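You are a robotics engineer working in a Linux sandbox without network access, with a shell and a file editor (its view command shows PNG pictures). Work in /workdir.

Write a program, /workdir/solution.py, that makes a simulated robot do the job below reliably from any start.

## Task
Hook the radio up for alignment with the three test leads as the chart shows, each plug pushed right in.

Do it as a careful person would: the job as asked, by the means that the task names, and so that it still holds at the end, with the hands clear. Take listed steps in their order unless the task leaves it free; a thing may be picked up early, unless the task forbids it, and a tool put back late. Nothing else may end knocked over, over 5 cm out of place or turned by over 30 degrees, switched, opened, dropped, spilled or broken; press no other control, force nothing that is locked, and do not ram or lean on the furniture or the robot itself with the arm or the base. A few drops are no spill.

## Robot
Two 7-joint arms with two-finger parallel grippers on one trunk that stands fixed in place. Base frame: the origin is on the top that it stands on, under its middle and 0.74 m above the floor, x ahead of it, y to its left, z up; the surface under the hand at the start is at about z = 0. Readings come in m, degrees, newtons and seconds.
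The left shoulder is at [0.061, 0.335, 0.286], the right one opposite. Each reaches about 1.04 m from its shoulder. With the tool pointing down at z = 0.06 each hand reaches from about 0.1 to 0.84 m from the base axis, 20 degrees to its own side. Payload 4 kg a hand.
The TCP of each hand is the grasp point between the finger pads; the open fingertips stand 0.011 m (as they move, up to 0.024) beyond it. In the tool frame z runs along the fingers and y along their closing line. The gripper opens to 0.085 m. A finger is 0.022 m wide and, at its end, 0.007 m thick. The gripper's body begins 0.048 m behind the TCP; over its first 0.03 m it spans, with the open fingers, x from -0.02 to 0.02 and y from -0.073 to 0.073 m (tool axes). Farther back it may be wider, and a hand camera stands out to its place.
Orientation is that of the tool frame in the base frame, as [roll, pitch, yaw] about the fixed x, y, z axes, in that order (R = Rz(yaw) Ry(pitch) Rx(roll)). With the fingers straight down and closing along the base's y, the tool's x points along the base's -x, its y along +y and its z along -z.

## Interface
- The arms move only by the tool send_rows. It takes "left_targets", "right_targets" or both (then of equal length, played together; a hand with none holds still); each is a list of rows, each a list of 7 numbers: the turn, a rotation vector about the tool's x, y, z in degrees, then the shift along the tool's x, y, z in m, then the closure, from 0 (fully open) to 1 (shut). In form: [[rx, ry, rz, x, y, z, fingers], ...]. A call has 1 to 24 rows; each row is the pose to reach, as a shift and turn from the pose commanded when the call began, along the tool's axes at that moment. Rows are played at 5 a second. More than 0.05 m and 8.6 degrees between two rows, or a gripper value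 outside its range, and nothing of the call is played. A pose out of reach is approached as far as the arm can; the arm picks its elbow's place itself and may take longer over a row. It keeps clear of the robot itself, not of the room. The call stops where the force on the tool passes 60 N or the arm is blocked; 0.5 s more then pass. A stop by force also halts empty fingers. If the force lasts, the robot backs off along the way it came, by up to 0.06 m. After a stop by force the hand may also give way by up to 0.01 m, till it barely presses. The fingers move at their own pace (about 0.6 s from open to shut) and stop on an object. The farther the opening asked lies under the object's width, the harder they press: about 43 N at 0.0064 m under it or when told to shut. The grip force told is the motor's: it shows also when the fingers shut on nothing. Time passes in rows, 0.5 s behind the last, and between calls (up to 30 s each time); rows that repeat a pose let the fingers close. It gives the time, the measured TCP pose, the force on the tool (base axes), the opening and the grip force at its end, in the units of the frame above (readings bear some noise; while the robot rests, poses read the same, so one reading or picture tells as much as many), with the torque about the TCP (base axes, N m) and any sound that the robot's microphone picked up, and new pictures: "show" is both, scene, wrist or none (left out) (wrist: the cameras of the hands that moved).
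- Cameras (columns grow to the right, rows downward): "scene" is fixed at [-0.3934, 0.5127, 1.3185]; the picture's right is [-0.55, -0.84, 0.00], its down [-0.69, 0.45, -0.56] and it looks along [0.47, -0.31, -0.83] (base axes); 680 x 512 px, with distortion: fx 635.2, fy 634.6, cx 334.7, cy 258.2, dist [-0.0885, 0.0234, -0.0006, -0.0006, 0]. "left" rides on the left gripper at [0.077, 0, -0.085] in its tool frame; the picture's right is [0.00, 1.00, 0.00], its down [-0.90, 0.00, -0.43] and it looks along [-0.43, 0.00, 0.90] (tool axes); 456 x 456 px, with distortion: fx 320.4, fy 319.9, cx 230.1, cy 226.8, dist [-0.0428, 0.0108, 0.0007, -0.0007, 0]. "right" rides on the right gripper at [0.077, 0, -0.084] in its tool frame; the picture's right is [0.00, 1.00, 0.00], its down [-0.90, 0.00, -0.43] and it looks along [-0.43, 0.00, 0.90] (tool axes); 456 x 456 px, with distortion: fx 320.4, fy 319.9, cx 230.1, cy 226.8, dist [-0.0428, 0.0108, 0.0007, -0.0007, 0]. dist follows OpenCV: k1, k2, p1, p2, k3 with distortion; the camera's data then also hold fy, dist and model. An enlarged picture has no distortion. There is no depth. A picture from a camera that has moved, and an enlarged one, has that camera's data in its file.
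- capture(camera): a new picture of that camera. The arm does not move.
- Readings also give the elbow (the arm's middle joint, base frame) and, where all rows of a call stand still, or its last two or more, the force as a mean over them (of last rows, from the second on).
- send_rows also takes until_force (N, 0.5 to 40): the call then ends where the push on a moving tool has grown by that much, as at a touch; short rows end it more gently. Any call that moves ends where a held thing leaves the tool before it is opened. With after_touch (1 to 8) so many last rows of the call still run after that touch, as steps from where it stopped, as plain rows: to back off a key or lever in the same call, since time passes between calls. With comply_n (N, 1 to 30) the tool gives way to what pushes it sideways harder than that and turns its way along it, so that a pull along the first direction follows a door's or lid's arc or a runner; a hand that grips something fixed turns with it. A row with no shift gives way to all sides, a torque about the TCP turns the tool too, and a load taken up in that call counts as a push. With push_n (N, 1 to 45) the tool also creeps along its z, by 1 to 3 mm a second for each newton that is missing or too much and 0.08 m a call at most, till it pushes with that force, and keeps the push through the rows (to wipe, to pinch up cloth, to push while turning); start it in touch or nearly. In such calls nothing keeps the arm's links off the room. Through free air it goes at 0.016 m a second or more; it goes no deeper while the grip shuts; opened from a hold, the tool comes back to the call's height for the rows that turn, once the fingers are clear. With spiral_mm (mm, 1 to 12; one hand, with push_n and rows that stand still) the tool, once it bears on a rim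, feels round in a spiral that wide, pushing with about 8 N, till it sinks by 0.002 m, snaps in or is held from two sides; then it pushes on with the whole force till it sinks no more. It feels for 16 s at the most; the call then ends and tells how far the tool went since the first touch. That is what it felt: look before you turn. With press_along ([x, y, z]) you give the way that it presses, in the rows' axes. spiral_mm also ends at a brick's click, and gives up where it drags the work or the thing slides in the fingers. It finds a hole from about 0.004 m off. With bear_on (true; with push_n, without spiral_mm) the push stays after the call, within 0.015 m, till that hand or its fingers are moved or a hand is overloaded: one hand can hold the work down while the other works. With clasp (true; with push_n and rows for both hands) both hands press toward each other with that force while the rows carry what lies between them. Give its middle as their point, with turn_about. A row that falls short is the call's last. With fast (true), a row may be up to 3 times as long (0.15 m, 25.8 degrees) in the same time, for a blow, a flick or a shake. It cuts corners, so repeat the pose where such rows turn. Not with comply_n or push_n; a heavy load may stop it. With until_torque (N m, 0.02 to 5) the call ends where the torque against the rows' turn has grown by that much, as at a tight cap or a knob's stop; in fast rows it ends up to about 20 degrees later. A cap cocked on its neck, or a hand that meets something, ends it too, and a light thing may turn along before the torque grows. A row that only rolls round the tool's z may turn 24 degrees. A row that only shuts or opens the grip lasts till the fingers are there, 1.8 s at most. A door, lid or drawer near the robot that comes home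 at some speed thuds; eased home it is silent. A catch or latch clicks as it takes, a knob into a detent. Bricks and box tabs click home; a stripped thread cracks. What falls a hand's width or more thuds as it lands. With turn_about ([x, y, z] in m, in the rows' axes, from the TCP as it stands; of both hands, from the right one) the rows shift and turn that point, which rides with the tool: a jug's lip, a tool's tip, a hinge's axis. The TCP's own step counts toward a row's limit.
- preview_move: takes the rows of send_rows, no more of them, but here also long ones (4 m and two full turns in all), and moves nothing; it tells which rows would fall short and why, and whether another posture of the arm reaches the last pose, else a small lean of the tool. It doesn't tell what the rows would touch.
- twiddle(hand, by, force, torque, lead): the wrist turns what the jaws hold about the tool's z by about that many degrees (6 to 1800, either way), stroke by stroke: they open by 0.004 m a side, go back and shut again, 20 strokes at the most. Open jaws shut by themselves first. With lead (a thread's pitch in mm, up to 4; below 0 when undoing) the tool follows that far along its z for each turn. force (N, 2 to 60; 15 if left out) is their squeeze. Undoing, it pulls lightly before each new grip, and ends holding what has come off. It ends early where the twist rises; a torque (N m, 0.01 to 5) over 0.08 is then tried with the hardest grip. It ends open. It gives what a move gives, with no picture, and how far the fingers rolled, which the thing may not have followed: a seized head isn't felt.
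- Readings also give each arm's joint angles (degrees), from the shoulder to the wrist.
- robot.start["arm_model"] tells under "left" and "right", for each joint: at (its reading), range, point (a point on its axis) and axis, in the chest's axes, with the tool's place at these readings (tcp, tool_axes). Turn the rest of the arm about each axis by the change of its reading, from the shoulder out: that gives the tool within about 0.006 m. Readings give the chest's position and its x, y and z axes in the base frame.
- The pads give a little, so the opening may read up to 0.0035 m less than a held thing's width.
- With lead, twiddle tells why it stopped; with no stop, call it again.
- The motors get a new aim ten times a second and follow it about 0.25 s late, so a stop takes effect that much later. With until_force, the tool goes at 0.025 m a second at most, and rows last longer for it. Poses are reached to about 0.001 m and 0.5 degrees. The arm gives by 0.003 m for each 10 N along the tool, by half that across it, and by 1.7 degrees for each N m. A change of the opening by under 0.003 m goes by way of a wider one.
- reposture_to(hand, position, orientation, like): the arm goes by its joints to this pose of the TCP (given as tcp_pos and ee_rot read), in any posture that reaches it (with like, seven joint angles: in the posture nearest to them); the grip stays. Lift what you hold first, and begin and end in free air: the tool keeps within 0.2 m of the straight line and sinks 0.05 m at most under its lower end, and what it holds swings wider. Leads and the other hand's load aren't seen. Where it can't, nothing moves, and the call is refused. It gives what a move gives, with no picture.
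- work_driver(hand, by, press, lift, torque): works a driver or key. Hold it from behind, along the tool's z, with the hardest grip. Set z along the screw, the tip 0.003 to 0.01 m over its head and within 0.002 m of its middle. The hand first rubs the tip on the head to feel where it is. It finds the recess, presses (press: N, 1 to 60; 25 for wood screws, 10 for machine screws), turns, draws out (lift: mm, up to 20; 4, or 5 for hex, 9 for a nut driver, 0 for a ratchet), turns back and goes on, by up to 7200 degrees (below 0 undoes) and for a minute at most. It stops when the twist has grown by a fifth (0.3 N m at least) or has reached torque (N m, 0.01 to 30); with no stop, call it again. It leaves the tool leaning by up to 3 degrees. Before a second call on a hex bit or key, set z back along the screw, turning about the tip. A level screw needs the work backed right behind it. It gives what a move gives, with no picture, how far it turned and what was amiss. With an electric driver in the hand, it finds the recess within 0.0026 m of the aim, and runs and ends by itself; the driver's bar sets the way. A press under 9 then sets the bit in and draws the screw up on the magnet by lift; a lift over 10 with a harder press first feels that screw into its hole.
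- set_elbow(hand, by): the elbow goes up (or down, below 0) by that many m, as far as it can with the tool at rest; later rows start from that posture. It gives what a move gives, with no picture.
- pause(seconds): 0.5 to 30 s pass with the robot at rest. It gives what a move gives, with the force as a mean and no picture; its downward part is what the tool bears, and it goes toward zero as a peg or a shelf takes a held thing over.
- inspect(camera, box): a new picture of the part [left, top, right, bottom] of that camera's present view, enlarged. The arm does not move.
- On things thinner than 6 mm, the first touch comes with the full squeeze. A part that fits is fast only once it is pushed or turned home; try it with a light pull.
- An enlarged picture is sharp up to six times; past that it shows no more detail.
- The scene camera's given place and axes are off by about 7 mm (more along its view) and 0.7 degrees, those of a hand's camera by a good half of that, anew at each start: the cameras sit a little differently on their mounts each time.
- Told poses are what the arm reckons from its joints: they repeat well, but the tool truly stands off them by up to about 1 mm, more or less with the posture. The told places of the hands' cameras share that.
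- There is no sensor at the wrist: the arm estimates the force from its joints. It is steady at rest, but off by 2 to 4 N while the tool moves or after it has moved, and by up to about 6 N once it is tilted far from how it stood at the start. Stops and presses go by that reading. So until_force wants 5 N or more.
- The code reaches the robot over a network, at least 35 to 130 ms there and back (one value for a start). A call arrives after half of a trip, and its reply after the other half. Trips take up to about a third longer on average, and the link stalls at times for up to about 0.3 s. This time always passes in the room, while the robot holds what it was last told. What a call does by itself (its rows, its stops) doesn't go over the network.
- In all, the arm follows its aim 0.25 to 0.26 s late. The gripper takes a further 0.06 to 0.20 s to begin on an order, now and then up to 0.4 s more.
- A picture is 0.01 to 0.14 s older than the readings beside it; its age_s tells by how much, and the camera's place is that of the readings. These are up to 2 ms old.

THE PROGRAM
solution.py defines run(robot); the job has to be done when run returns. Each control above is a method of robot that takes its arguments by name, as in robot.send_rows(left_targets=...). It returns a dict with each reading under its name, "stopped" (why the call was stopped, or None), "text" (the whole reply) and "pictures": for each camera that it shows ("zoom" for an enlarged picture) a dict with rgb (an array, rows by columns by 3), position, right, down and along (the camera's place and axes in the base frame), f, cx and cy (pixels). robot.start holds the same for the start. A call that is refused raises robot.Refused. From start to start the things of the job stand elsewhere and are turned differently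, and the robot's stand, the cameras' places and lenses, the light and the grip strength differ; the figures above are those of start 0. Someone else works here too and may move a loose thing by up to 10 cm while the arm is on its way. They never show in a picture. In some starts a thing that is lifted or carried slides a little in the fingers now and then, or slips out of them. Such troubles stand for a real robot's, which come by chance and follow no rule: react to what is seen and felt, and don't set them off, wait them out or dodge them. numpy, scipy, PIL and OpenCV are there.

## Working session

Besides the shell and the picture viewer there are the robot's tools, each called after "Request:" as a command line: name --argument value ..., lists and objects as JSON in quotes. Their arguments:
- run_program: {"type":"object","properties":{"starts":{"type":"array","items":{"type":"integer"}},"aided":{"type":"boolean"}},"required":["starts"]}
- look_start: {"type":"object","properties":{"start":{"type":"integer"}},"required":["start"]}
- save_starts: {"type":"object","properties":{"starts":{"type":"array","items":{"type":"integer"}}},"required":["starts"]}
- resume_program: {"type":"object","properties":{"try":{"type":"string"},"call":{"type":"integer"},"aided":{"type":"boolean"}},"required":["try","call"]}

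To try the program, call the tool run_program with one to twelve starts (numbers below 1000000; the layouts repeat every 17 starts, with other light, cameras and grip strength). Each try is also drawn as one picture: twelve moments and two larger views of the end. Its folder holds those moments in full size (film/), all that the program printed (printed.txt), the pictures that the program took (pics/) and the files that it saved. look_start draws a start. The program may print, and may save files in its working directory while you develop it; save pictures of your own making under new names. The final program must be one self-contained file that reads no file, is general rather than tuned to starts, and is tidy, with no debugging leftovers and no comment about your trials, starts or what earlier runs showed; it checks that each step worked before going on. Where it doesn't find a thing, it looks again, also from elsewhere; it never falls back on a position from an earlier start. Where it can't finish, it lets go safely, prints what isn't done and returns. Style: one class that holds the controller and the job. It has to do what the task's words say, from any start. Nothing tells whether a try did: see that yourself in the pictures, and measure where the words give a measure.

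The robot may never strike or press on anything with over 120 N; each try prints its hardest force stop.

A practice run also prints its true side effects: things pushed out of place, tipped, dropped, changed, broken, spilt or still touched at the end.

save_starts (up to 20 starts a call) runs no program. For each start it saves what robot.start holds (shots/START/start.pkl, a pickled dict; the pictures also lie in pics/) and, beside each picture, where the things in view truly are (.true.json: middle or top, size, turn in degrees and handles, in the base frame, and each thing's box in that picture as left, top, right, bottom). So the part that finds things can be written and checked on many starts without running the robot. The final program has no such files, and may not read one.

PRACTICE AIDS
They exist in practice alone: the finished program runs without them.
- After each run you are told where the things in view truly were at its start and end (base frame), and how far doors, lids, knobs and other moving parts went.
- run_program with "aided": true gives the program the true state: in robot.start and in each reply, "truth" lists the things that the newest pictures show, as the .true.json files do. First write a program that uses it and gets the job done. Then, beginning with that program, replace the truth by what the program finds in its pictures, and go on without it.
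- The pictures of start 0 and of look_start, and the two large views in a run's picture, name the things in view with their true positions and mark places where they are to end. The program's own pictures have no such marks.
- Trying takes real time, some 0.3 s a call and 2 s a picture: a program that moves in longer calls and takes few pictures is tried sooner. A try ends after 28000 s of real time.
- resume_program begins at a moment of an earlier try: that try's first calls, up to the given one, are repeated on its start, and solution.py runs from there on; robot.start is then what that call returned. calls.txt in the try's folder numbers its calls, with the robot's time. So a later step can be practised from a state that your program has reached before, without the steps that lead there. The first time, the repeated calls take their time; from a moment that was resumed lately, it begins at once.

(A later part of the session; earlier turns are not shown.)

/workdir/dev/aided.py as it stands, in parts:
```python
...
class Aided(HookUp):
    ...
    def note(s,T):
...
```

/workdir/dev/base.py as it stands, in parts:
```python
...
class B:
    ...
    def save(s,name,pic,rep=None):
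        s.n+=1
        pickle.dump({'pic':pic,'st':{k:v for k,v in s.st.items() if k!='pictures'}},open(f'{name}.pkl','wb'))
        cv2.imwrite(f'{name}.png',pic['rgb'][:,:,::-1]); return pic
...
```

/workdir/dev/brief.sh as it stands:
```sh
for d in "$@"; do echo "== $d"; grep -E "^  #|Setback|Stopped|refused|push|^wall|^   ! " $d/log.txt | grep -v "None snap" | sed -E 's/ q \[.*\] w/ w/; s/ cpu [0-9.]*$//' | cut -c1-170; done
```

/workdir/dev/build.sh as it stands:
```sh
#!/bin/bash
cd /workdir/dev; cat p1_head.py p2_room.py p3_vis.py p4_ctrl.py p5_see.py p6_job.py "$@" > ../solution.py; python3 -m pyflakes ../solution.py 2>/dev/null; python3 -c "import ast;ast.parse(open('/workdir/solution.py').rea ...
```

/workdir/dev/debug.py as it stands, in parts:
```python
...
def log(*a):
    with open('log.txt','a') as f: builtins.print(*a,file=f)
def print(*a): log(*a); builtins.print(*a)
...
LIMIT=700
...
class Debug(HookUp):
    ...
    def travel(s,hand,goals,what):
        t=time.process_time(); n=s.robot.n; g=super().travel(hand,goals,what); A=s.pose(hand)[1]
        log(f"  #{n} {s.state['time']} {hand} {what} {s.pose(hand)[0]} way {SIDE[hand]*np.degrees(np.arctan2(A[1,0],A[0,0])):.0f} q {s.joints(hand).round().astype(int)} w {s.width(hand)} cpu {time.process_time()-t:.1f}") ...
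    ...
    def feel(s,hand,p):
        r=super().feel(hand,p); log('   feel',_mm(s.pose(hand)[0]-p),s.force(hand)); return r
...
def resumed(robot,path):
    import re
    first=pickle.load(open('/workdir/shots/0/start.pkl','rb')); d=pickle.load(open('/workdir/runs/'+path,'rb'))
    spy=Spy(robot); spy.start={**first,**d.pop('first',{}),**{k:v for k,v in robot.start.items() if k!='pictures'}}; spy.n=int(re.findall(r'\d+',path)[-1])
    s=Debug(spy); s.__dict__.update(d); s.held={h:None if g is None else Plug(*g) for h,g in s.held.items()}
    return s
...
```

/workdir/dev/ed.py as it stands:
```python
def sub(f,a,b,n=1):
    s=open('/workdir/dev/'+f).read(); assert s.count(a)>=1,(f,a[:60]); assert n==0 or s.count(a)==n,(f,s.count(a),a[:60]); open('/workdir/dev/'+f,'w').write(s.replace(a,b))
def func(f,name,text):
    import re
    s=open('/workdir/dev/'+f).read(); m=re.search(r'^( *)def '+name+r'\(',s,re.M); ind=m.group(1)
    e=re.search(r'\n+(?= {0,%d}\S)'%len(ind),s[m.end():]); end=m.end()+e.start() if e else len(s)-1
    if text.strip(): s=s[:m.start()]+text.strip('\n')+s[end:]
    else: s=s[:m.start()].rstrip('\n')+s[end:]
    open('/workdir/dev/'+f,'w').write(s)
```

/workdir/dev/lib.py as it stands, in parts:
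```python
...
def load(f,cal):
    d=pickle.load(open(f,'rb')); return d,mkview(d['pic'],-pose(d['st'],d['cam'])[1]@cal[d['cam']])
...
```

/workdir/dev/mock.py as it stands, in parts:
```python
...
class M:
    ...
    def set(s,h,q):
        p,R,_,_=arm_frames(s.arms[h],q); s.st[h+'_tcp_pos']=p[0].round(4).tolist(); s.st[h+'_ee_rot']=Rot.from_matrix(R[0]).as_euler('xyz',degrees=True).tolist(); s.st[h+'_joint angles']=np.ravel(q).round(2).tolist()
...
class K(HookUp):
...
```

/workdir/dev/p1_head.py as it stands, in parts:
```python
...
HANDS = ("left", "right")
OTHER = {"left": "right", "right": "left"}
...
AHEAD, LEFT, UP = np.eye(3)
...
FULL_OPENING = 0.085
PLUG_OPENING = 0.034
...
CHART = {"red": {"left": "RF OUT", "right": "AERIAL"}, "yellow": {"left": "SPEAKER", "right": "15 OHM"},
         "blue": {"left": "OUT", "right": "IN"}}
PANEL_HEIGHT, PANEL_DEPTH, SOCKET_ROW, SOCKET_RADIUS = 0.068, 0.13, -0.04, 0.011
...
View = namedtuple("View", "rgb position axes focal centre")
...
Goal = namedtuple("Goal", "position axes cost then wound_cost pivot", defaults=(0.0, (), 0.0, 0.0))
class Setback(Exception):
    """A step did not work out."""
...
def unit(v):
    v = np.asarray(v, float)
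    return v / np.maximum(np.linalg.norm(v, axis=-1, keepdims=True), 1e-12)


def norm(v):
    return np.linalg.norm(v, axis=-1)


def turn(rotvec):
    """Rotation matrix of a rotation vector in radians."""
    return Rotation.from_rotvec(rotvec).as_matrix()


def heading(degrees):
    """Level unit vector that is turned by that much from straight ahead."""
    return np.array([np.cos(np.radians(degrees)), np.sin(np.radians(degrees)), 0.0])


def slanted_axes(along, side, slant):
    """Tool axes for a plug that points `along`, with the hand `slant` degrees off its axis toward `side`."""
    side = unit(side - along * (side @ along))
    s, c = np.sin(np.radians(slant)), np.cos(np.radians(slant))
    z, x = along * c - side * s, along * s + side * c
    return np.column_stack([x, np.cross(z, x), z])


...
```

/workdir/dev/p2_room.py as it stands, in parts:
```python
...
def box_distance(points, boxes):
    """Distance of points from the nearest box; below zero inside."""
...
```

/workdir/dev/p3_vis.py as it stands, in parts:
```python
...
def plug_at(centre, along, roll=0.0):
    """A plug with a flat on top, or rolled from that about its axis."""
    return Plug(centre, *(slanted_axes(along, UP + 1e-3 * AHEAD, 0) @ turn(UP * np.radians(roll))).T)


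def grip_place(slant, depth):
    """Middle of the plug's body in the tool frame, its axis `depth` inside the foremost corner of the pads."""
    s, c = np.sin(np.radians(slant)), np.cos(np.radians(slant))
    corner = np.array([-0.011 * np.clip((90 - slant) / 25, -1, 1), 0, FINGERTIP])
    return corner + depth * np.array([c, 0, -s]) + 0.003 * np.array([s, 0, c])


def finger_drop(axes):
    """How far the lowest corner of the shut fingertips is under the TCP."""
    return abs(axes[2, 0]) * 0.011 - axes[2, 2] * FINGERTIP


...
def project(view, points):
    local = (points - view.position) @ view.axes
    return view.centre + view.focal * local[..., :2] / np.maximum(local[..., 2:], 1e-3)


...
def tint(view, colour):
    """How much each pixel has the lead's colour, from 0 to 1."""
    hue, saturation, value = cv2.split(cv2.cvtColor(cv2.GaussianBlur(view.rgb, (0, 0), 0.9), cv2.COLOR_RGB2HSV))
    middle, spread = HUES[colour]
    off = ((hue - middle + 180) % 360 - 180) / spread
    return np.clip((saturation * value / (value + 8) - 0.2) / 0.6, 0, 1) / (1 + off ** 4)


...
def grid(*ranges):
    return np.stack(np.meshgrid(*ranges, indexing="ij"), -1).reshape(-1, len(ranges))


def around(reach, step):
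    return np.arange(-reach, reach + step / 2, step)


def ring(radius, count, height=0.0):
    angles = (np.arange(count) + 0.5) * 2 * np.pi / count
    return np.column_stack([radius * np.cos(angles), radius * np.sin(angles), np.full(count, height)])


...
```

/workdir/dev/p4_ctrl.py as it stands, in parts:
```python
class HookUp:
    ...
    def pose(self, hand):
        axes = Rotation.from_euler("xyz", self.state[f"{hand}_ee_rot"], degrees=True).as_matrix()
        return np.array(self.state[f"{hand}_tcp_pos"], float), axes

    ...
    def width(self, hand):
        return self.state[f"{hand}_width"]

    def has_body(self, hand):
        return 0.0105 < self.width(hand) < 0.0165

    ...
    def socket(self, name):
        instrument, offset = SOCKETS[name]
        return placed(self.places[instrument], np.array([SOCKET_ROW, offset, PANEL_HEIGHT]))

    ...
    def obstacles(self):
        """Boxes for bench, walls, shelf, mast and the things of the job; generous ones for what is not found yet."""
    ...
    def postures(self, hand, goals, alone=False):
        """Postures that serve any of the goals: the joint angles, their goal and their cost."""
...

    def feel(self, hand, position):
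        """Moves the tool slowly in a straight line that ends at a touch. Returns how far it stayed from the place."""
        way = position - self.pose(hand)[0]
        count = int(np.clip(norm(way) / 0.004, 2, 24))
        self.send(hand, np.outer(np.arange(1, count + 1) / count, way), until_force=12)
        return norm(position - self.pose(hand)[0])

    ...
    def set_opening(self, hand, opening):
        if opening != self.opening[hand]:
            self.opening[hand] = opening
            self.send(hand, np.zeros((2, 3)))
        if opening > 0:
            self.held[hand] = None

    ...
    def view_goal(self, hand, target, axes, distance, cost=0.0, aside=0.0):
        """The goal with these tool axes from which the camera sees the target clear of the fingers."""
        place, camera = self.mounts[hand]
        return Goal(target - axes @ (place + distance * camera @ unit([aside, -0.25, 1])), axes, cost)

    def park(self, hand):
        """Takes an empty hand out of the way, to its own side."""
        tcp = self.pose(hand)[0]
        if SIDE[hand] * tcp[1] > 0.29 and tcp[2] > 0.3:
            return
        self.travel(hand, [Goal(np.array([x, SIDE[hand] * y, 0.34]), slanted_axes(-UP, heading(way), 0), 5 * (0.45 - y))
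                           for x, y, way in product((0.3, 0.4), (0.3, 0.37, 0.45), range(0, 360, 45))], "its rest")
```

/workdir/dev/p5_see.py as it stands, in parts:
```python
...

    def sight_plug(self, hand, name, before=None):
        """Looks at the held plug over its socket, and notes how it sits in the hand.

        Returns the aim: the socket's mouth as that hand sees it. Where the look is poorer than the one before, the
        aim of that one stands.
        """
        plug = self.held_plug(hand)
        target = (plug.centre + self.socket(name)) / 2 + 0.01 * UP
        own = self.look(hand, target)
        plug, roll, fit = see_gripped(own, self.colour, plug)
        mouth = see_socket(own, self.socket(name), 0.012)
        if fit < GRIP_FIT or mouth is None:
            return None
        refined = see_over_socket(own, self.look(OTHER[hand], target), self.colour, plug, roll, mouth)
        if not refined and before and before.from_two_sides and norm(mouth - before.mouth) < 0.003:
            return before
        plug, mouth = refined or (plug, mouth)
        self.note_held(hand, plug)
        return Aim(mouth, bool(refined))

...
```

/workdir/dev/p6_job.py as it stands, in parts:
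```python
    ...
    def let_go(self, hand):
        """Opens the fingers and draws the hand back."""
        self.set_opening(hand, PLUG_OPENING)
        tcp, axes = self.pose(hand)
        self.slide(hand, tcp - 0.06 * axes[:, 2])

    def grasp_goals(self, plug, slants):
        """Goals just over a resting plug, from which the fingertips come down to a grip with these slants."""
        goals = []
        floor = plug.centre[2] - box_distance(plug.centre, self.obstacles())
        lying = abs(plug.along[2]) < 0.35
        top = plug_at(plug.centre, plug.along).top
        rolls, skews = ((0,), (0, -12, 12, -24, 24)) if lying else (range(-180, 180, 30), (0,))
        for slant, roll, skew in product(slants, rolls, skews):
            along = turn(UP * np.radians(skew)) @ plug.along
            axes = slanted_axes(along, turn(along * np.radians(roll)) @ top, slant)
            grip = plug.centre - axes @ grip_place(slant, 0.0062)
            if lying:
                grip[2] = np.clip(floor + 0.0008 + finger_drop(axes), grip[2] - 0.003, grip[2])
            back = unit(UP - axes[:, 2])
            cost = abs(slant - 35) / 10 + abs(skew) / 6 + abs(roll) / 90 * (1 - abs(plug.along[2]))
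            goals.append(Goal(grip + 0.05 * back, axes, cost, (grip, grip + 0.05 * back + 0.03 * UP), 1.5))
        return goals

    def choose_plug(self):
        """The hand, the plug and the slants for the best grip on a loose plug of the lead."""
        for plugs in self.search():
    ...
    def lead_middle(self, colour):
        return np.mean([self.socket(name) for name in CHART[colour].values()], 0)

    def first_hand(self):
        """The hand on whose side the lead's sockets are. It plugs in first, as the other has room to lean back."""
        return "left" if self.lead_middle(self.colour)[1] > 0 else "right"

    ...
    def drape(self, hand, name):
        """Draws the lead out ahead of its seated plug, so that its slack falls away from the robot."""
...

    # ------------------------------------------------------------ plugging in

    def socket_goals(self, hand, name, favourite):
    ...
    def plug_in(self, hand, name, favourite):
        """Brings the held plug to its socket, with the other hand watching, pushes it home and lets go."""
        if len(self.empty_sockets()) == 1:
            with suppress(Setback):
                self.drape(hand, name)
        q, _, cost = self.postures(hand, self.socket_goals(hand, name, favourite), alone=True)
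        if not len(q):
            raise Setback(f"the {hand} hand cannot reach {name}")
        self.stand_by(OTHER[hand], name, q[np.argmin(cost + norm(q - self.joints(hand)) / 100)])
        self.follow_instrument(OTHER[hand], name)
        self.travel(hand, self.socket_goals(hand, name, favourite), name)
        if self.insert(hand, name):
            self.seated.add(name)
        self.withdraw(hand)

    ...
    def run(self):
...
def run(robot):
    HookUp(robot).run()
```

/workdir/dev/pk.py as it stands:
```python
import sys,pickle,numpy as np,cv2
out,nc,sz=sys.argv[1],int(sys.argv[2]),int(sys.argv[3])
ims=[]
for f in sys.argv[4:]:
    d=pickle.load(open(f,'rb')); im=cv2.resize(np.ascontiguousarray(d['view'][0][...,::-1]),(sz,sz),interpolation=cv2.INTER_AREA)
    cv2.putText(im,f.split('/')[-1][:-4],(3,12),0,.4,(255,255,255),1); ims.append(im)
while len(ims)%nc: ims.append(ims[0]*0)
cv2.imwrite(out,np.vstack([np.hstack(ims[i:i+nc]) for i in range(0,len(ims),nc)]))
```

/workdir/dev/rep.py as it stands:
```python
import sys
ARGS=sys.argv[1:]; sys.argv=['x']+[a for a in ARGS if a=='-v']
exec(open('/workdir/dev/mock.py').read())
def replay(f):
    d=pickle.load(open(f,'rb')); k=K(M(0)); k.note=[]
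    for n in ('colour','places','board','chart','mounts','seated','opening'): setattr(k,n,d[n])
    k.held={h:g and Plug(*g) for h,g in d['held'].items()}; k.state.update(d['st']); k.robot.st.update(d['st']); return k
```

```bash
cd /workdir && for s in 306 302; do D=runs/024_start$s; echo "== $s"; sed -n '/INJECT/,$p' $D/log.txt | grep -vE "STEP|inject|locate|see_socket" | awk '{print} /is found/{exit}' | sed -E 's/ q \[.*\] w/ w/; s/ cpu [0-9.]*$//; s/  +/ /g' | cut -c1-130 | grep -vE "look.*(search|follow)" | head -$([ $s = 306 ] && echo 22 || echo 50); done
```

```text
== 306
INJECT drop left SPEAKER
 width 0.0
Setback: the thing left the tool.
 #138 255.9 left its rest [0.301 0.45 0.341] way 90 w 0.0339
 #140 264.7 right look for the yellow lead [ 0.163 -0.137 0.35 ] way -60 w 0.0853
 see_plug [ 168.1 -105.6 74.8] [0.34 0.94 0. ] 0.97
 #145 270.5 right the yellow plug [ 0.166 -0.109 0.142] way -70 w 0.0336
 look 147 look_again right [([0.173, -0.099, 0.075], 90), ([0.19, -0.219, 0.074], 0)]
 see_plug [ 168.4 -107.5 74.9] [ 0.37 0.93 -0. ] 0.85
 feel [0.4 0.3 0. ] [-0.7 -1.6 -0.1]
Setback: the right hand missed the yellow plug.
 #152 282.6 right look for the yellow lead [ 0.13 -0.173 0.35 ] way -60 w 0.0853
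 see_plug [ 193. -200.2 133.5] [0.95 0.33 0. ] 0.19
 see_plug [ 189. -216.9 81.2] [-0. 0.01 -1. ] 0.57
 see_plug [ 136.1 -100.3 7. ] [0.17 0.98 0. ] 0.94
 #157 291.8 right its rest [ 0.301 -0.45 0.34 ] way 45 w 0.0345
 #159 296.4 left look for the yellow lead [0.23 0.298 0.35 ] way 60 w 0.0853
 see_plug [ 142.2 -104.5 7.1] [ 0.31 -0.95 -0. ] 0.16
 see_plug [ 135.8 -101.6 0.6] [-0.17 -0.48 -0.86] 0.42
 #163 302.4 right look for the yellow lead [ 0.243 -0.516 0.351] way 90 w 0.0847
 see_plug [ 141.6 -132.1 18.5] [-0.64 -0.77 0. ] 0.16
 see_plug [ 134. -109.2 -3.8] [ 0.01 0.93 -0.37] 0.40
== 302
INJECT drop left lay out the slack
 width 0.0029
 #66 148.5 right watch OUT [ 0.298 -0.367 0.261] way 30 w 0.0341
 #68 152.6 left OUT [ 0.196 -0.159 0.15 ] way 80 w 0.0029
 look 70 sight_plug left [([0.223, -0.185, 0.095], 43), ([0.192, -0.283, 0.074], 0)]
 see_gripped [12.3 0.2 -4.6] sw -14.9 0.29
Setback: the blue plug does not go into OUT.
 #72 170.9 left set the plug down [ 0.203 -0.152 0.133] way -120 w 0.0029
 feel [-0.4 -0.1 0.7] [0.1 0. 2.7]
Setback: the left hand missed the blue plug.
 #80 186.0 left its rest [0.3 0.45 0.34] way -0 w 0.0337
 #83 195.8 right look for the blue lead [ 0.234 -0.234 0.343] way -120 w 0.0851
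 see_plug [ 202.3 -189.3 75.2] [ 0.29 -0.96 0. ] 0.75
 #88 207.6 right the blue plug [ 0.19 -0.152 0.136] way 73 w 0.0343
 look 91 look_again right [([0.203, -0.196, 0.075], 90), ([0.192, -0.283, 0.074], 0)]
 see_plug [ 201. -184.4 75. ] [ 0.29 -0.96 0. ] 0.67
 feel [ 0.3 -0.1 0.1] [-2.6 2.8 4.4]
 look 95 sight_grip right [([0.198, -0.177, 0.149], 90), ([0.192, -0.283, 0.074], 0)]
 see_gripped [0.4 0.2 3.1] sw -2.4 0.73
 held right slant 33.0 [6.9 0.1 2.9]
 #95 220.3 right lay out the slack [ 0.375 -0.144 0.184] way 150 w 0.0141
 #96 224.7 left watch OUT [0.268 0.092 0.284] way 46 w 0.0337
 #98 233.6 right OUT [ 0.2 -0.16 0.154] way -60 w 0.0141
 look 101 sight_plug right [([0.192, -0.175, 0.123], 3), ([0.192, -0.283, 0.074], 0)]
 see_gripped [-2. -0.1 0.9] sw 4.3 0.68
 look 102 sight_plug left [([0.192, -0.175, 0.123], 3), ([0.192, -0.283, 0.074], 0)]
 see_over_socket d [ 1.2 0.1 -0.4] sw -1.5 tip [ 3.2 4.1 -19.2]
 held right slant 35.8 [5.7 0.1 3.6]
 look 105 sight_plug right [([0.189, -0.173, 0.111], 0), ([0.192, -0.283, 0.074], 0)]
 see_gripped [-1.1 0.1 0.4] sw 1.2 0.69
 look 106 sight_plug left [([0.189, -0.173, 0.111], 0), ([0.192, -0.283, 0.074], 0)]
 see_over_socket d [ 1.4 0.3 -0.5] sw -1.8 tip [ 0.2 -0.6 -7.4]
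 held right slant 35.2 [6.1 0.4 3.4]
 F 110 [-1.0, 1.4, 0.5] [2.4, 5.4, 9.2]
 ! 111 247.3 None snap 0.0337 0.0141
 F 111 [-0.8, 1.4, 0.4] [0.3, 4.9, 16.5]
 F 112 [-0.7, 1.1, 0.4] [0.7, 5.2, 24.7]
 push True [ 0.7 0.1 16.3]
 look 115 seat right [([0.19, -0.173, 0.074], 0), ([0.192, -0.283, 0.074], 0)]
 see_plug [ 190.4 -173.1 83.6] [ 0.02 0.04 -1. ] 0.69
 #116 256.1 right withdraw [ 0.257 -0.249 0.232] way -61 w 0.0341
 #117 260.2 left its rest [0.301 0.451 0.339] way 90 w 0.0337
 #118 264.3 right its rest [ 0.299 -0.45 0.34 ] way -0 w 0.0341
Not done: red plug in RF OUT, red plug in AERIAL, yellow plug in SPEAKER, yellow plug in 15 OHM
wall 475 {'send_rows': [81, 389.8], 'inspect': [33, 43.6], 'pause': [3, 5.5], 'reposture_to': [2, 6.2]}
```

```bash
cd /workdir && grep -n "def plug_in_air\|def hanging_plug\|def regrip\|def set_down" dev/p[56]_[sj]*.py; D=runs/024_start306; ls $D/d14[0-9]* $D/d15[0-9]* | tr '\n' ' '; python3 dev/pk.py dev/v.png 4 380 $D/d147_* $(ls $D/d15[0-9]* | sed -n '1p;3p') runs/024_start302/d070_* && ls -l dev/v.png
```

```text
dev/p5_see.py:124:    def plug_in_air(self, view, guess):
dev/p5_see.py:139:    def hanging_plug(self, hand, guess, span, sway):
dev/p6_job.py:157:    def set_down(self, hand):
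dev/p6_job.py:180:    def regrip(self, hand):
runs/024_start306/d143_search_right.pkl runs/024_start306/d144_search_right.pkl runs/024_start306/d147_look_again_right.pkl runs/024_start306/d154_search_right.pkl runs/024_start306/d155_search_right.pkl runs/024_start306/d156_search_right.pkl -rw-r--r-- 1 agent agent 757354 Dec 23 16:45 dev/v.png
```

View /workdir/dev/v.png

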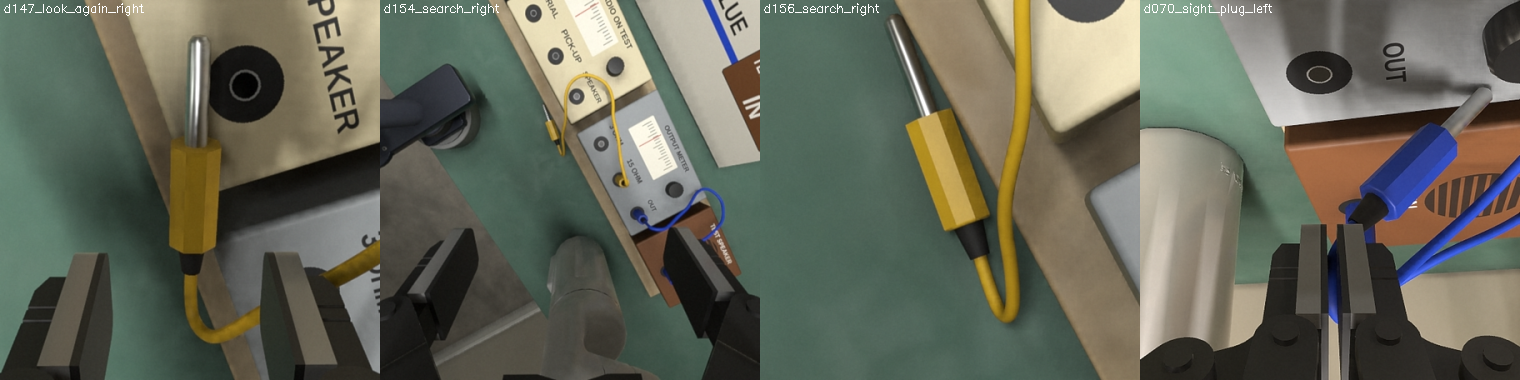

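```bash
cd /workdir/dev && cat > /tmp/e.py <<'EOF'
exec(open('/workdir/dev/ed.py').read())
func('p6_job.py','grasp_goals','''
    def grasp_goals(self, plug, slants):
        """Goals just over a resting plug, from which the fingertips come down to a grip with these slants."""
        floor = plug.centre[2] - box_distance(plug.centre, self.obstacles())
        lying, level, goals = abs(plug.along[2]) < 0.35, plug_at(plug.centre, plug.along), []
        if lying:
            manners = [(0, skew, 0) for skew in (0, -12, 12, -24, 24)] + [(0, 0, -0.007), (0, 0, 0.007)]
        else:
            manners = [(roll, 0, 0) for roll in range(-180, 180, 30)]
        for slant, (roll, skew, aside) in product(slants, manners):
            along = turn(UP * np.radians(skew)) @ plug.along
            axes = slanted_axes(along, turn(along * np.radians(roll)) @ level.top, slant)
            grip = plug.centre + aside * level.across - axes @ grip_place(slant, 0.0062)
            if lying:
                grip[2] = np.clip(floor + 0.0008 + finger_drop(axes), grip[2] - 0.003, grip[2])
            back = 0.05 * unit(UP - axes[:, 2])
            cost = abs(slant - 35) / 10 + abs(skew) / 6 + abs(roll) / 90 * (1 - abs(plug.along[2])) + 300 * abs(aside)
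            goals.append(Goal(grip + back, axes, cost, (grip, grip + back + 0.03 * UP), 1.5))
        return goals
''')
sub('p6_job.py','''                self.drape(hand, name)
''','''                self.drape(hand, name)
        if not self.has_body(hand):
            raise Setback(f"the {self.colour} plug has slipped")
''')
EOF
python3 /tmp/e.py; python3 - <<'EOF'
import json,numpy as np
np.set_printoptions(suppress=True,precision=3,linewidth=200)
R={}
for i in range(17):
    th={}
    for c in ['scene','left','right']:
        for t in json.load(open(f'/workdir/shots/{i}/pics/000_{c}.true.json'))['things']: th[(t['name'],tuple(t['centre']))]=t
    T=list(th.values()); off={'signal generator':.2675,'portable radio':.0875,'output meter':-.1075,'test speaker':-.2775}
    b=[(t['centre'][0],t['centre'][1]-off[t['name']],t['yaw']) for t in T if t['name'] in off]; b=np.mean(b,0); R.setdefault('board',[]).append(b)
    for t in T:
        if t['name']=='hook-up chart': R.setdefault('chart',[]).append([t['centre'][0],t['centre'][1]-b[1],t['yaw']])
    for c in ('red','yellow','blue'):
        P=[t for t in T if t['name']==c+' plug']
        if len(P)==2: m=np.mean([t['centre'] for t in P],0); R.setdefault(c,[]).append([m[0],m[1]-b[1],P[0]['yaw']])
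for k,v in R.items(): v=np.array(v); print(k,len(v),v.min(0),v.max(0))
EOF
nproc
```

```text
board 17 [  0.223  -0.21  -91.   ] [  0.235   0.121 -89.   ]
chart 16 [  0.435  -0.039 -97.   ] [  0.453   0.145 -85.   ]
red 16 [   0.122    0.5   -129.   ] [  0.362   0.589 -56.   ]
yellow 16 [   0.118    0.435 -121.   ] [  0.384   0.515 -57.   ]
blue 16 [   0.13    -0.505 -122.   ] [  0.353  -0.414 -54.   ]
2
```

```bash
cd /workdir/dev && cat > rand.py <<'EOF'
exec(open('/workdir/dev/rep.py').read())
import io,contextlib
for seed in [int(a) for a in ARGS if a.isdigit()]:
    r=np.random.default_rng(seed); U=r.uniform; m=M(seed); by=U(-.22,.2); bx=U(.221,.237)
    m.T=[dict(name='portable radio',centre=[bx,by+.0875,.046],yaw=U(-92,-88)),dict(name='hook-up chart',centre=[U(.433,.455),by+U(-.05,.15),.133],yaw=U(-98,-82))]
    for c,(a,b) in dict(red=(.5,.59),yellow=(.42,.52),blue=(-.51,-.41)).items():
        yaw=U(-130,-50); mid=np.array([U(.11,.39),by+U(a,b),.007])
        for s in (-1,1): m.T.append(dict(name=c+' plug',centre=mid+s*.0275*heading(yaw),yaw=yaw))
    k=K(m); out=io.StringIO()
    with contextlib.redirect_stdout(sys.stdout if V else out):
        try: k.run()
        except KeyError: k.note.append('FAIL')
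    bad=[n for n in k.note if n.startswith(('FAIL','NOWAY','INNER','|'))]
    print(seed,f'{bx:.3f} {by:.2f}',' '.join(bad) if len(set(bad))>1 else 'ok',{l for l in out.getvalue().splitlines() if 'six' not in l} or '',flush=True)
EOF
cat > rand.sh <<'EOF'
cd /workdir/dev; export OMP_NUM_THREADS=1 OPENBLAS_NUM_THREADS=1; (python3 rand.py $(seq $1 2 $2) > /tmp/ra 2>&1 & python3 rand.py $(seq $(($1+1)) 2 $2) > /tmp/rb 2>&1; wait); cat /tmp/ra /tmp/rb | grep -c " ok $"; cat /tmp/ra /tmp/rb | grep -v " ok $" | cut -c1-220
EOF
timeout 570 bash rand.sh 0 43
```

```text
(no output)
```

```bash
sleep 45; pgrep -f rand.py | wc -l; cat /tmp/ra /tmp/rb | grep -c " ok $"; cat /tmp/ra /tmp/rb | grep -v " ok $" | cut -c1-220
```

```text
0
40
3 0.225 -0.18 | NOWAY:the blue plug | | | {'Setback: the right hand finds no way to the blue plug.'}
```

```bash
cd /workdir && python3 dev/rand.py 3 -v | head -6 | cut -c1-150; ls runs/024_start314/film | tr '\n' ' '; python3 - <<'EOF'
import cv2,glob,numpy as np
ims=[]
for s in (314,301,302):
    im=cv2.imread(f'/workdir/runs/024_start{s}/film.png'); print(im.shape)
    h,w=im.shape[:2]; ims.append(cv2.resize(im[int(h*.6):],(1000,int(h*.4*1000/w))))
cv2.imwrite('/workdir/dev/v.png',np.vstack(ims))
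EOF
```

```text
  3.6 left its rest [0.3  0.45 0.34] way 135 q [ -41   -5  -12  105   -1   80 -106]
Setback: the right hand finds no way to the blue plug.
  10.6 right the blue plug [ 0.321 -0.652  0.068] way -174 q [ -22   68   26   66    6   95 -145]
  24.0 right lift the lead [ 0.281 -0.644  0.53 ] way -170 q [ -42    3   29   66  -19  101 -124]
  28.8 right offer the lead [ 0.28  -0.337  0.53 ] way 120 q [ -21  -13    6   80  -20  111 -100]
  36.2 left watch the hanging plug [ 0.325 -0.207  0.349] way 75 q [  21   29  -42   82  -14   49 -123]
00_0s.png 01_30s.png 02_54s.png 03_76s.png 04_96s.png 05_116s.png 06_150s.png 07_177s.png 08_212s.png 09_253s.png 10_300s.png 11_347s.png (1000, 1280, 3)
(1000, 1280, 3)
(1000, 1280, 3)
```

View /workdir/dev/v.png

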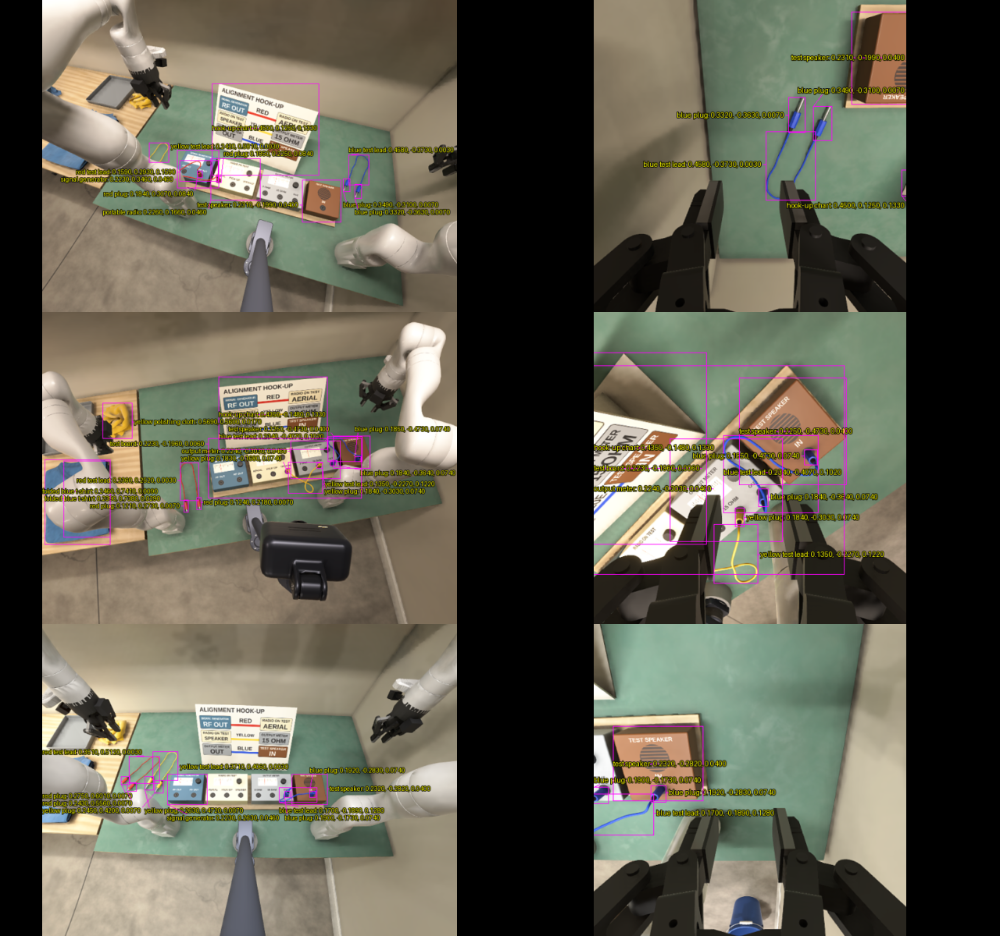

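```bash
cd /workdir/dev && cat > /tmp/e.py <<'EOF'
exec(open('/workdir/dev/ed.py').read())
s=open('/workdir/dev/p3_vis.py').read()
s+='''

def see_cable(views, colour, middle):
    """Points round `middle` that have the lead's colour in all the views."""
    points = middle + grid(around(0.16, 0.003), around(0.2, 0.003), around(0.13, 0.003))
    for view in views:
        shade = np.pad(cv2.dilate(tint(view, colour), np.ones((3, 3))), 1)
        columns, rows = np.clip(project(view, points) + 1.5, 0, len(shade) - 1).astype(int).T
        points = points[shade[rows, columns] > 0.45]
    return points
'''
open('/workdir/dev/p3_vis.py','w').write(s)
sub('p5_see.py','''    def sight_plug(''','''    def cable_points(self, hand):
        """Points of a lead that is plugged in, from three looks."""
        middle, views = self.lead_middle(self.colour) + 0.06 * UP, []
        self.park(OTHER[hand])
        self.set_opening(hand, FULL_OPENING)
        for way in (-90, 0, 90):
            line, goals = unit(-UP - 0.5 * heading(way)), []
            for roll in range(0, 360, 20):
                axes = slanted_axes(line, heading(roll), -12)
                goals.append(self.view_goal(hand, middle, axes, 0.42))
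            self.travel(hand, goals, f"look at the {self.colour} cable")
            views.append(self.look(hand))
        return see_cable(views, self.colour, middle)

    def sight_plug(''')
EOF
python3 /tmp/e.py; ls ../runs/024_start{314,301,302,306}/s*.pkl | awk -F/ '{a[$3]=a[$3]" "$4} END{for(k in a)print k,a[k]}'
cat > x1.py <<'EOF'


def run(robot):
    global LIMIT; LIMIT=2000
    run,f,col,n={347:('024_start314','s177','red',2),366:('024_start301','s182','yellow',2),264:('024_start302','s094','blue',2)}.get(int(round(robot.start['time'])),('024_start306','s152','yellow',1))
    import glob
    s=resumed(robot,(sorted(glob.glob(f'/workdir/runs/{run}/s[0-9]*.pkl'))[-1])[14:]); s.colour=col; s.held={h:None for h in HANDS}; s.robot.n=0
    s.opening={h:s.width(h) for h in HANDS}
    if n==2: s.seated|=set(CHART[col].values())
    try: test(s)
    except Exception:
        import traceback; log(traceback.format_exc()); print('CRASH')
EOF
cat > x2.py <<'EOF'
def test(s):
    np.save('cloud.npy',s.cable_points(s.first_hand()))
EOF
bash build.sh debug.py x1.py x2.py; cat > t3.py <<'EOF'
exec(open('/workdir/dev/rep.py').read())
k=replay('/workdir/runs/024_start306/d156_search_right.pkl')
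def look(h): t,A=k.pose(h); print(unit(k.lead_middle(k.colour)+.06*UP-t-A@k.mounts[h][0])); return View(np.zeros((456,456,3),np.float32),t,A,300,np.array([228,228]))
k.look=look; t=time.time(); print(k.cable_points('right').shape,time.time()-t)
EOF
python3 t3.py -v
```

```text
024_start302  s010.pkl s023.pkl s041.pkl s062.pkl s071.pkl s080.pkl s094.pkl
024_start314  s008.pkl s021.pkl s027.pkl s047.pkl s069.pkl s072.pkl s080.pkl s086.pkl s092.pkl s098.pkl s104.pkl s116.pkl s134.pkl s156.pkl s179.pkl
024_start306  s004.pkl s017.pkl s035.pkl s056.pkl s079.pkl s090.pkl s108.pkl s129.pkl s136.pkl s151.pkl s201.pkl s254.pkl s301.pkl s348.pkl s399.pkl s443.pkl s494.pkl
024_start301  s005.pkl s016.pkl s034.pkl s055.pkl s083.pkl s094.pkl s116.pkl s139.pkl s155.pkl s167.pkl s174.pkl s181.pkl
1612 ../solution.py
  286.0 right look at the yellow cable [ 0.131 -0.297  0.418] way 5 q [ 20 -47  20 113 -11  97 -10]
[ 0.011  0.448 -0.894]
  288.4 right look at the yellow cable [ 0.281 -0.152  0.444] way 0 q [ 23   5  -9  78  -7 109 -33]
[-0.437  0.001 -0.899]
  292.6 right look at the yellow cable [ 0.177 -0.057  0.443] way -79 q [ 47  10 -32  74  11 111   2]
[ 0.001 -0.437 -0.899]
(0, 3) 1.9661993980407715
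```

Request:
resume_program --try "024_start314" --call 201 --aided true

```text
start 314: the program ran to its end; ended at 362 s after 7 calls; force stops 0; side effects: tr red lead is still touched; picture: runs/025_start314/film.png
truly, at the start (base frame, m): red test lead middle [0.433, 0.63, 0.003]; red plug middle [0.335, 0.693, 0.007], turned -109.0 degrees; red plug middle [0.317, 0.641, 0.007], turned -109.0 degrees; yellow test lead middle [0.242, 0.581, 0.003]; yellow plug middle [0.121, 0.618, 0.007], turned -94.0 degrees; yellow plug middle [0.116, 0.563, 0.007], turned -94.0 degrees; blue test lead middle [0.458, -0.373, 0.003]; blue plug middle [0.349, -0.31, 0.007], turned -108.0 degrees; blue plug middle [0.332, -0.362, 0.007], turned -108.0 degrees; hook-up chart middle [0.449, 0.125, 0.133], turned -96.0 degrees; portable radio middle [0.226, 0.165, 0.046], turned -89.0 degrees; output meter middle [0.229, -0.03, 0.046], turned -89.0 degrees; test board middle [0.227, 0.077, 0.006], turned -89.0 degrees; test speaker middle [0.231, -0.2, 0.04], turned -89.0 degrees; signal generator middle [0.223, 0.345, 0.046], turned -89.0 degrees
truly, at the end (base frame, m): red test lead middle [0.159, 0.293, 0.159]; red plug middle [0.184, 0.307, 0.084], turned -146.0 degrees; red plug middle [0.185, 0.225, 0.084], turned 51.0 degrees; yellow test lead middle [0.242, 0.581, 0.003]; yellow plug middle [0.121, 0.618, 0.007], turned -94.0 degrees; yellow plug middle [0.116, 0.563, 0.007], turned -94.0 degrees; blue test lead middle [0.458, -0.373, 0.003]; blue plug middle [0.349, -0.31, 0.007], turned -108.0 degrees; blue plug middle [0.332, -0.363, 0.007], turned -108.0 degrees; test speaker middle [0.231, -0.199, 0.04], turned -89.0 degrees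; signal generator middle [0.223, 0.346, 0.046], turned -89.0 degrees; portable radio middle [0.226, 0.166, 0.046], turned -89.0 degrees
```

```bash
cd /workdir && cat > dev/cloud.py <<'EOF'
import sys,glob,pickle,numpy as np,cv2
rows=[]
for D in sys.argv[1:]:
  fs=sorted(glob.glob(D+'/d*cable_points*'))
  for j,cf in enumerate(sorted(glob.glob(D+'/cloud*.npy'))):
    ims=[cv2.resize(np.ascontiguousarray(pickle.load(open(f,'rb'))['view'][0][...,::-1]),(300,300),interpolation=cv2.INTER_AREA) for f in fs[3*j:3*j+3]]
    P=np.load(cf); print(D,len(P),P.min(0).round(3),P.max(0).round(3)); y=P[:,1].mean()
    for u,v in ((y+.15-P[:,1],.35-P[:,0]),(P[:,0]-.05,.3-P[:,2])):
        im=np.full((300,300,3),230,np.uint8)
        for a,b,z in zip(u,v,P[:,2]): cv2.circle(im,(int(a*1000),int(b*1000)),1,(int(255-z*1000),0,int(z*1000)),-1)
        im[:,0]=0; ims.append(im)
    rows.append(np.hstack(ims))
cv2.imwrite('/workdir/dev/v.png',np.vstack(rows))
EOF
python3 dev/cloud.py runs/025_start314
```

```text
runs/025_start314 672 [0.113 0.22  0.055] [0.191 0.337 0.214]
```

View /workdir/dev/v.png

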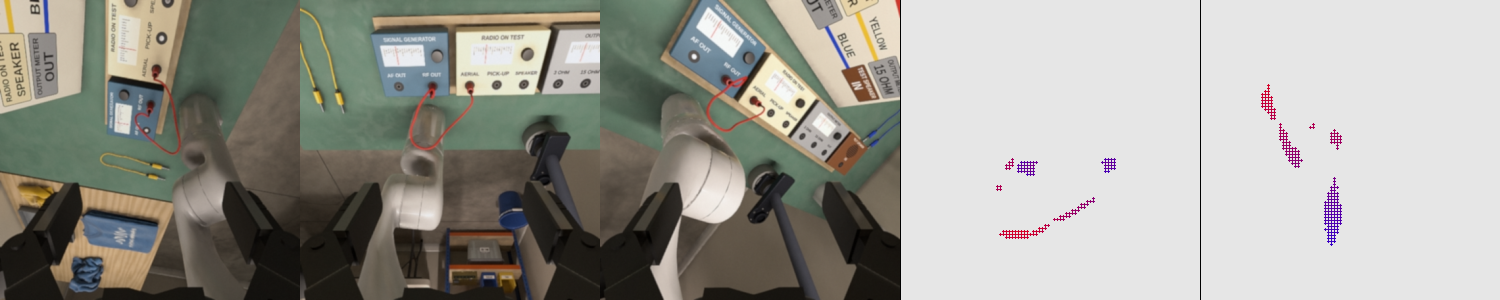

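```bash
cd /workdir/dev && cat > /tmp/e.py <<'EOF'
exec(open('/workdir/dev/ed.py').read())
sub('p3_vis.py','np.ones((3, 3))), 1)','np.ones((5, 5))), 1)')
sub('p3_vis.py','shade[rows, columns] > 0.45','shade[rows, columns] > 0.35')
sub('p3_vis.py','grid(around(0.16, 0.003), around(0.2, 0.003), around(0.13, 0.003))','grid(around(0.16, 0.004), around(0.22, 0.004), around(0.124, 0.004))')
sub('p6_job.py','''    # ------------------------------------------------------------ plugging in
''','''    def lay_over(self, cable, urgency):
        """Takes the cable of a plugged lead by the most urgent point that a hand can grip, and lays that on the panels."""
        goals = []
        for k in self.rng.choice(np.argsort(-urgency)[:len(cable) // 2], 25):
            near = cable[norm(cable - cable[k]) < 0.02]
            point, across = near.mean(0), np.r_[np.linalg.svd((near - near.mean(0))[:, :2])[2][1], 0]
            place = np.array([self.board[0] + 0.06, point[1], PANEL_HEIGHT + 0.05])
            over = np.r_[(point + place)[:2] / 2, max(point[2], 0.18)]
            for side, tilt in product((-1, 1), [-UP, *ring(0.5, 6, -1.0), *ring(1.2, 6, -1.0)]):
                axes = slanted_axes(unit(tilt), side * np.cross(across, tilt), 0)
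                goals.append(Goal(point - 0.06 * axes[:, 2], axes, norm(tilt[:2]) - 60 * urgency[k], (point, over, place)))
        hand = min(HANDS, key=lambda hand: self.postures(hand, goals, alone=True)[2].min(initial=np.inf))
        self.park(OTHER[hand])
        point, *way = self.travel(hand, goals, f"the {self.colour} cable").then
        self.feel(hand, point)
        self.set_opening(hand, 0.0)
        if self.width(hand) > 0.0015:
            for place in way:
                self.feel(hand, place, 6)
        self.let_go(hand)

    # ------------------------------------------------------------ plugging in
''')
sub('p4_ctrl.py','def feel(self, hand, position):','def feel(self, hand, position, force=12):')
sub('p4_ctrl.py','until_force=12','until_force=force')
EOF
python3 /tmp/e.py
cat > x2.py <<'EOF'
def test(s):
    for j in range(3):
        c=s.cable_points(s.first_hand()); np.save(f'cloud{j}.npy',c)
        if j==2 or c[:,0].min()>.15: break
        for h in HANDS: s.set_opening(h,PLUG_OPENING)
        c=c[np.min([norm((c-s.socket(n)-.02*UP)*[1,1,.5]) for n in s.seated],0)>.035]
        s.lay_over(c,-c[:,0])
    for h in HANDS: s.park(h)
EOF
bash build.sh debug.py x1.py x2.py; cat > t3.py <<'EOF'
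exec(open('/workdir/dev/rep.py').read())
import glob
fs=sorted(glob.glob('/workdir/runs/025_start314/d*cable*')); k=s=replay(fs[-1]); V_=[pickle.load(open(f,'rb'))['view'] for f in fs]
c=see_cable([View(np.float32(v[0]),*v[1:]) for v in V_],'red',k.lead_middle('red')+.06*UP); np.save('/workdir/runs/025_start314/cloud.npy',c)
for h in HANDS: s.set_opening(h,PLUG_OPENING)
c=c[np.min([norm((c-s.socket(n)-.02*UP)*[1,1,.5]) for n in s.seated],0)>.035]
t=time.time(); k.lay_over(c,-c[:,0]); print(time.time()-t, k.pose('left'),k.pose('right'))
EOF
python3 t3.py -v; python3 cloud.py ../runs/025_start314
```

```text
1639 ../solution.py
  369.7 right the red cable [0.155 0.259 0.217] way 60 q [  49   46  -38   71    1   63 -134]
5.718625545501709 (array([0.135, 0.373, 0.43 ]), array([[ 0.785,  0.596,  0.169],
       [ 0.615, -0.715, -0.332],
       [-0.077,  0.364, -0.928]])) (array([0.311, 0.259, 0.172]), array([[ 0.457, -0.801, -0.387],
       [-0.796, -0.562,  0.223],
       [-0.397,  0.206, -0.894]]))
../runs/025_start314 935 [0.111 0.22  0.048] [0.203 0.344 0.228]
```

```bash
cd /workdir && bash dev/build.sh debug.py x1.py x2.py && grep -c "def lay_over\|def cable_points\|def see_cable" solution.py && ls runs | tail -3
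```

```text
1639 ../solution.py
3
024_start312
024_start314
025_start314
```

Request:
resume_program --try "024_start314" --call 201 --aided true

```text
start 314: the program ran to its end; ended at 384 s after 12 calls; force stops 0; side effects: tr red lead is still touched; picture: runs/026_start314/film.png
truly, at the start (base frame, m): red test lead middle [0.433, 0.63, 0.003]; red plug middle [0.335, 0.693, 0.007], turned -109.0 degrees; red plug middle [0.317, 0.641, 0.007], turned -109.0 degrees; yellow test lead middle [0.242, 0.581, 0.003]; yellow plug middle [0.121, 0.618, 0.007], turned -94.0 degrees; yellow plug middle [0.116, 0.563, 0.007], turned -94.0 degrees; blue test lead middle [0.458, -0.373, 0.003]; blue plug middle [0.349, -0.31, 0.007], turned -108.0 degrees; blue plug middle [0.332, -0.362, 0.007], turned -108.0 degrees; hook-up chart middle [0.449, 0.125, 0.133], turned -96.0 degrees; portable radio middle [0.226, 0.165, 0.046], turned -89.0 degrees; output meter middle [0.229, -0.03, 0.046], turned -89.0 degrees; test board middle [0.227, 0.077, 0.006], turned -89.0 degrees; test speaker middle [0.231, -0.2, 0.04], turned -89.0 degrees; signal generator middle [0.223, 0.345, 0.046], turned -89.0 degrees
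truly, at the end (base frame, m): red test lead middle [0.158, 0.292, 0.159]; red plug middle [0.184, 0.307, 0.084], turned -146.0 degrees; red plug middle [0.185, 0.225, 0.084], turned 51.0 degrees; yellow test lead middle [0.242, 0.581, 0.003]; yellow plug middle [0.121, 0.618, 0.007], turned -94.0 degrees; yellow plug middle [0.116, 0.563, 0.007], turned -94.0 degrees; blue test lead middle [0.458, -0.373, 0.003]; blue plug middle [0.349, -0.31, 0.007], turned -108.0 degrees; blue plug middle [0.332, -0.363, 0.007], turned -108.0 degrees; signal generator middle [0.223, 0.346, 0.046], turned -89.0 degrees; portable radio middle [0.226, 0.166, 0.046], turned -89.0 degrees; test board middle [0.227, 0.078, 0.006], turned -89.0 degrees; output meter middle [0.229, -0.029, 0.046], turned -89.0 degrees; hook-up chart middle [0.45, 0.125, 0.133], turned -96.0 degrees
CRASH
```

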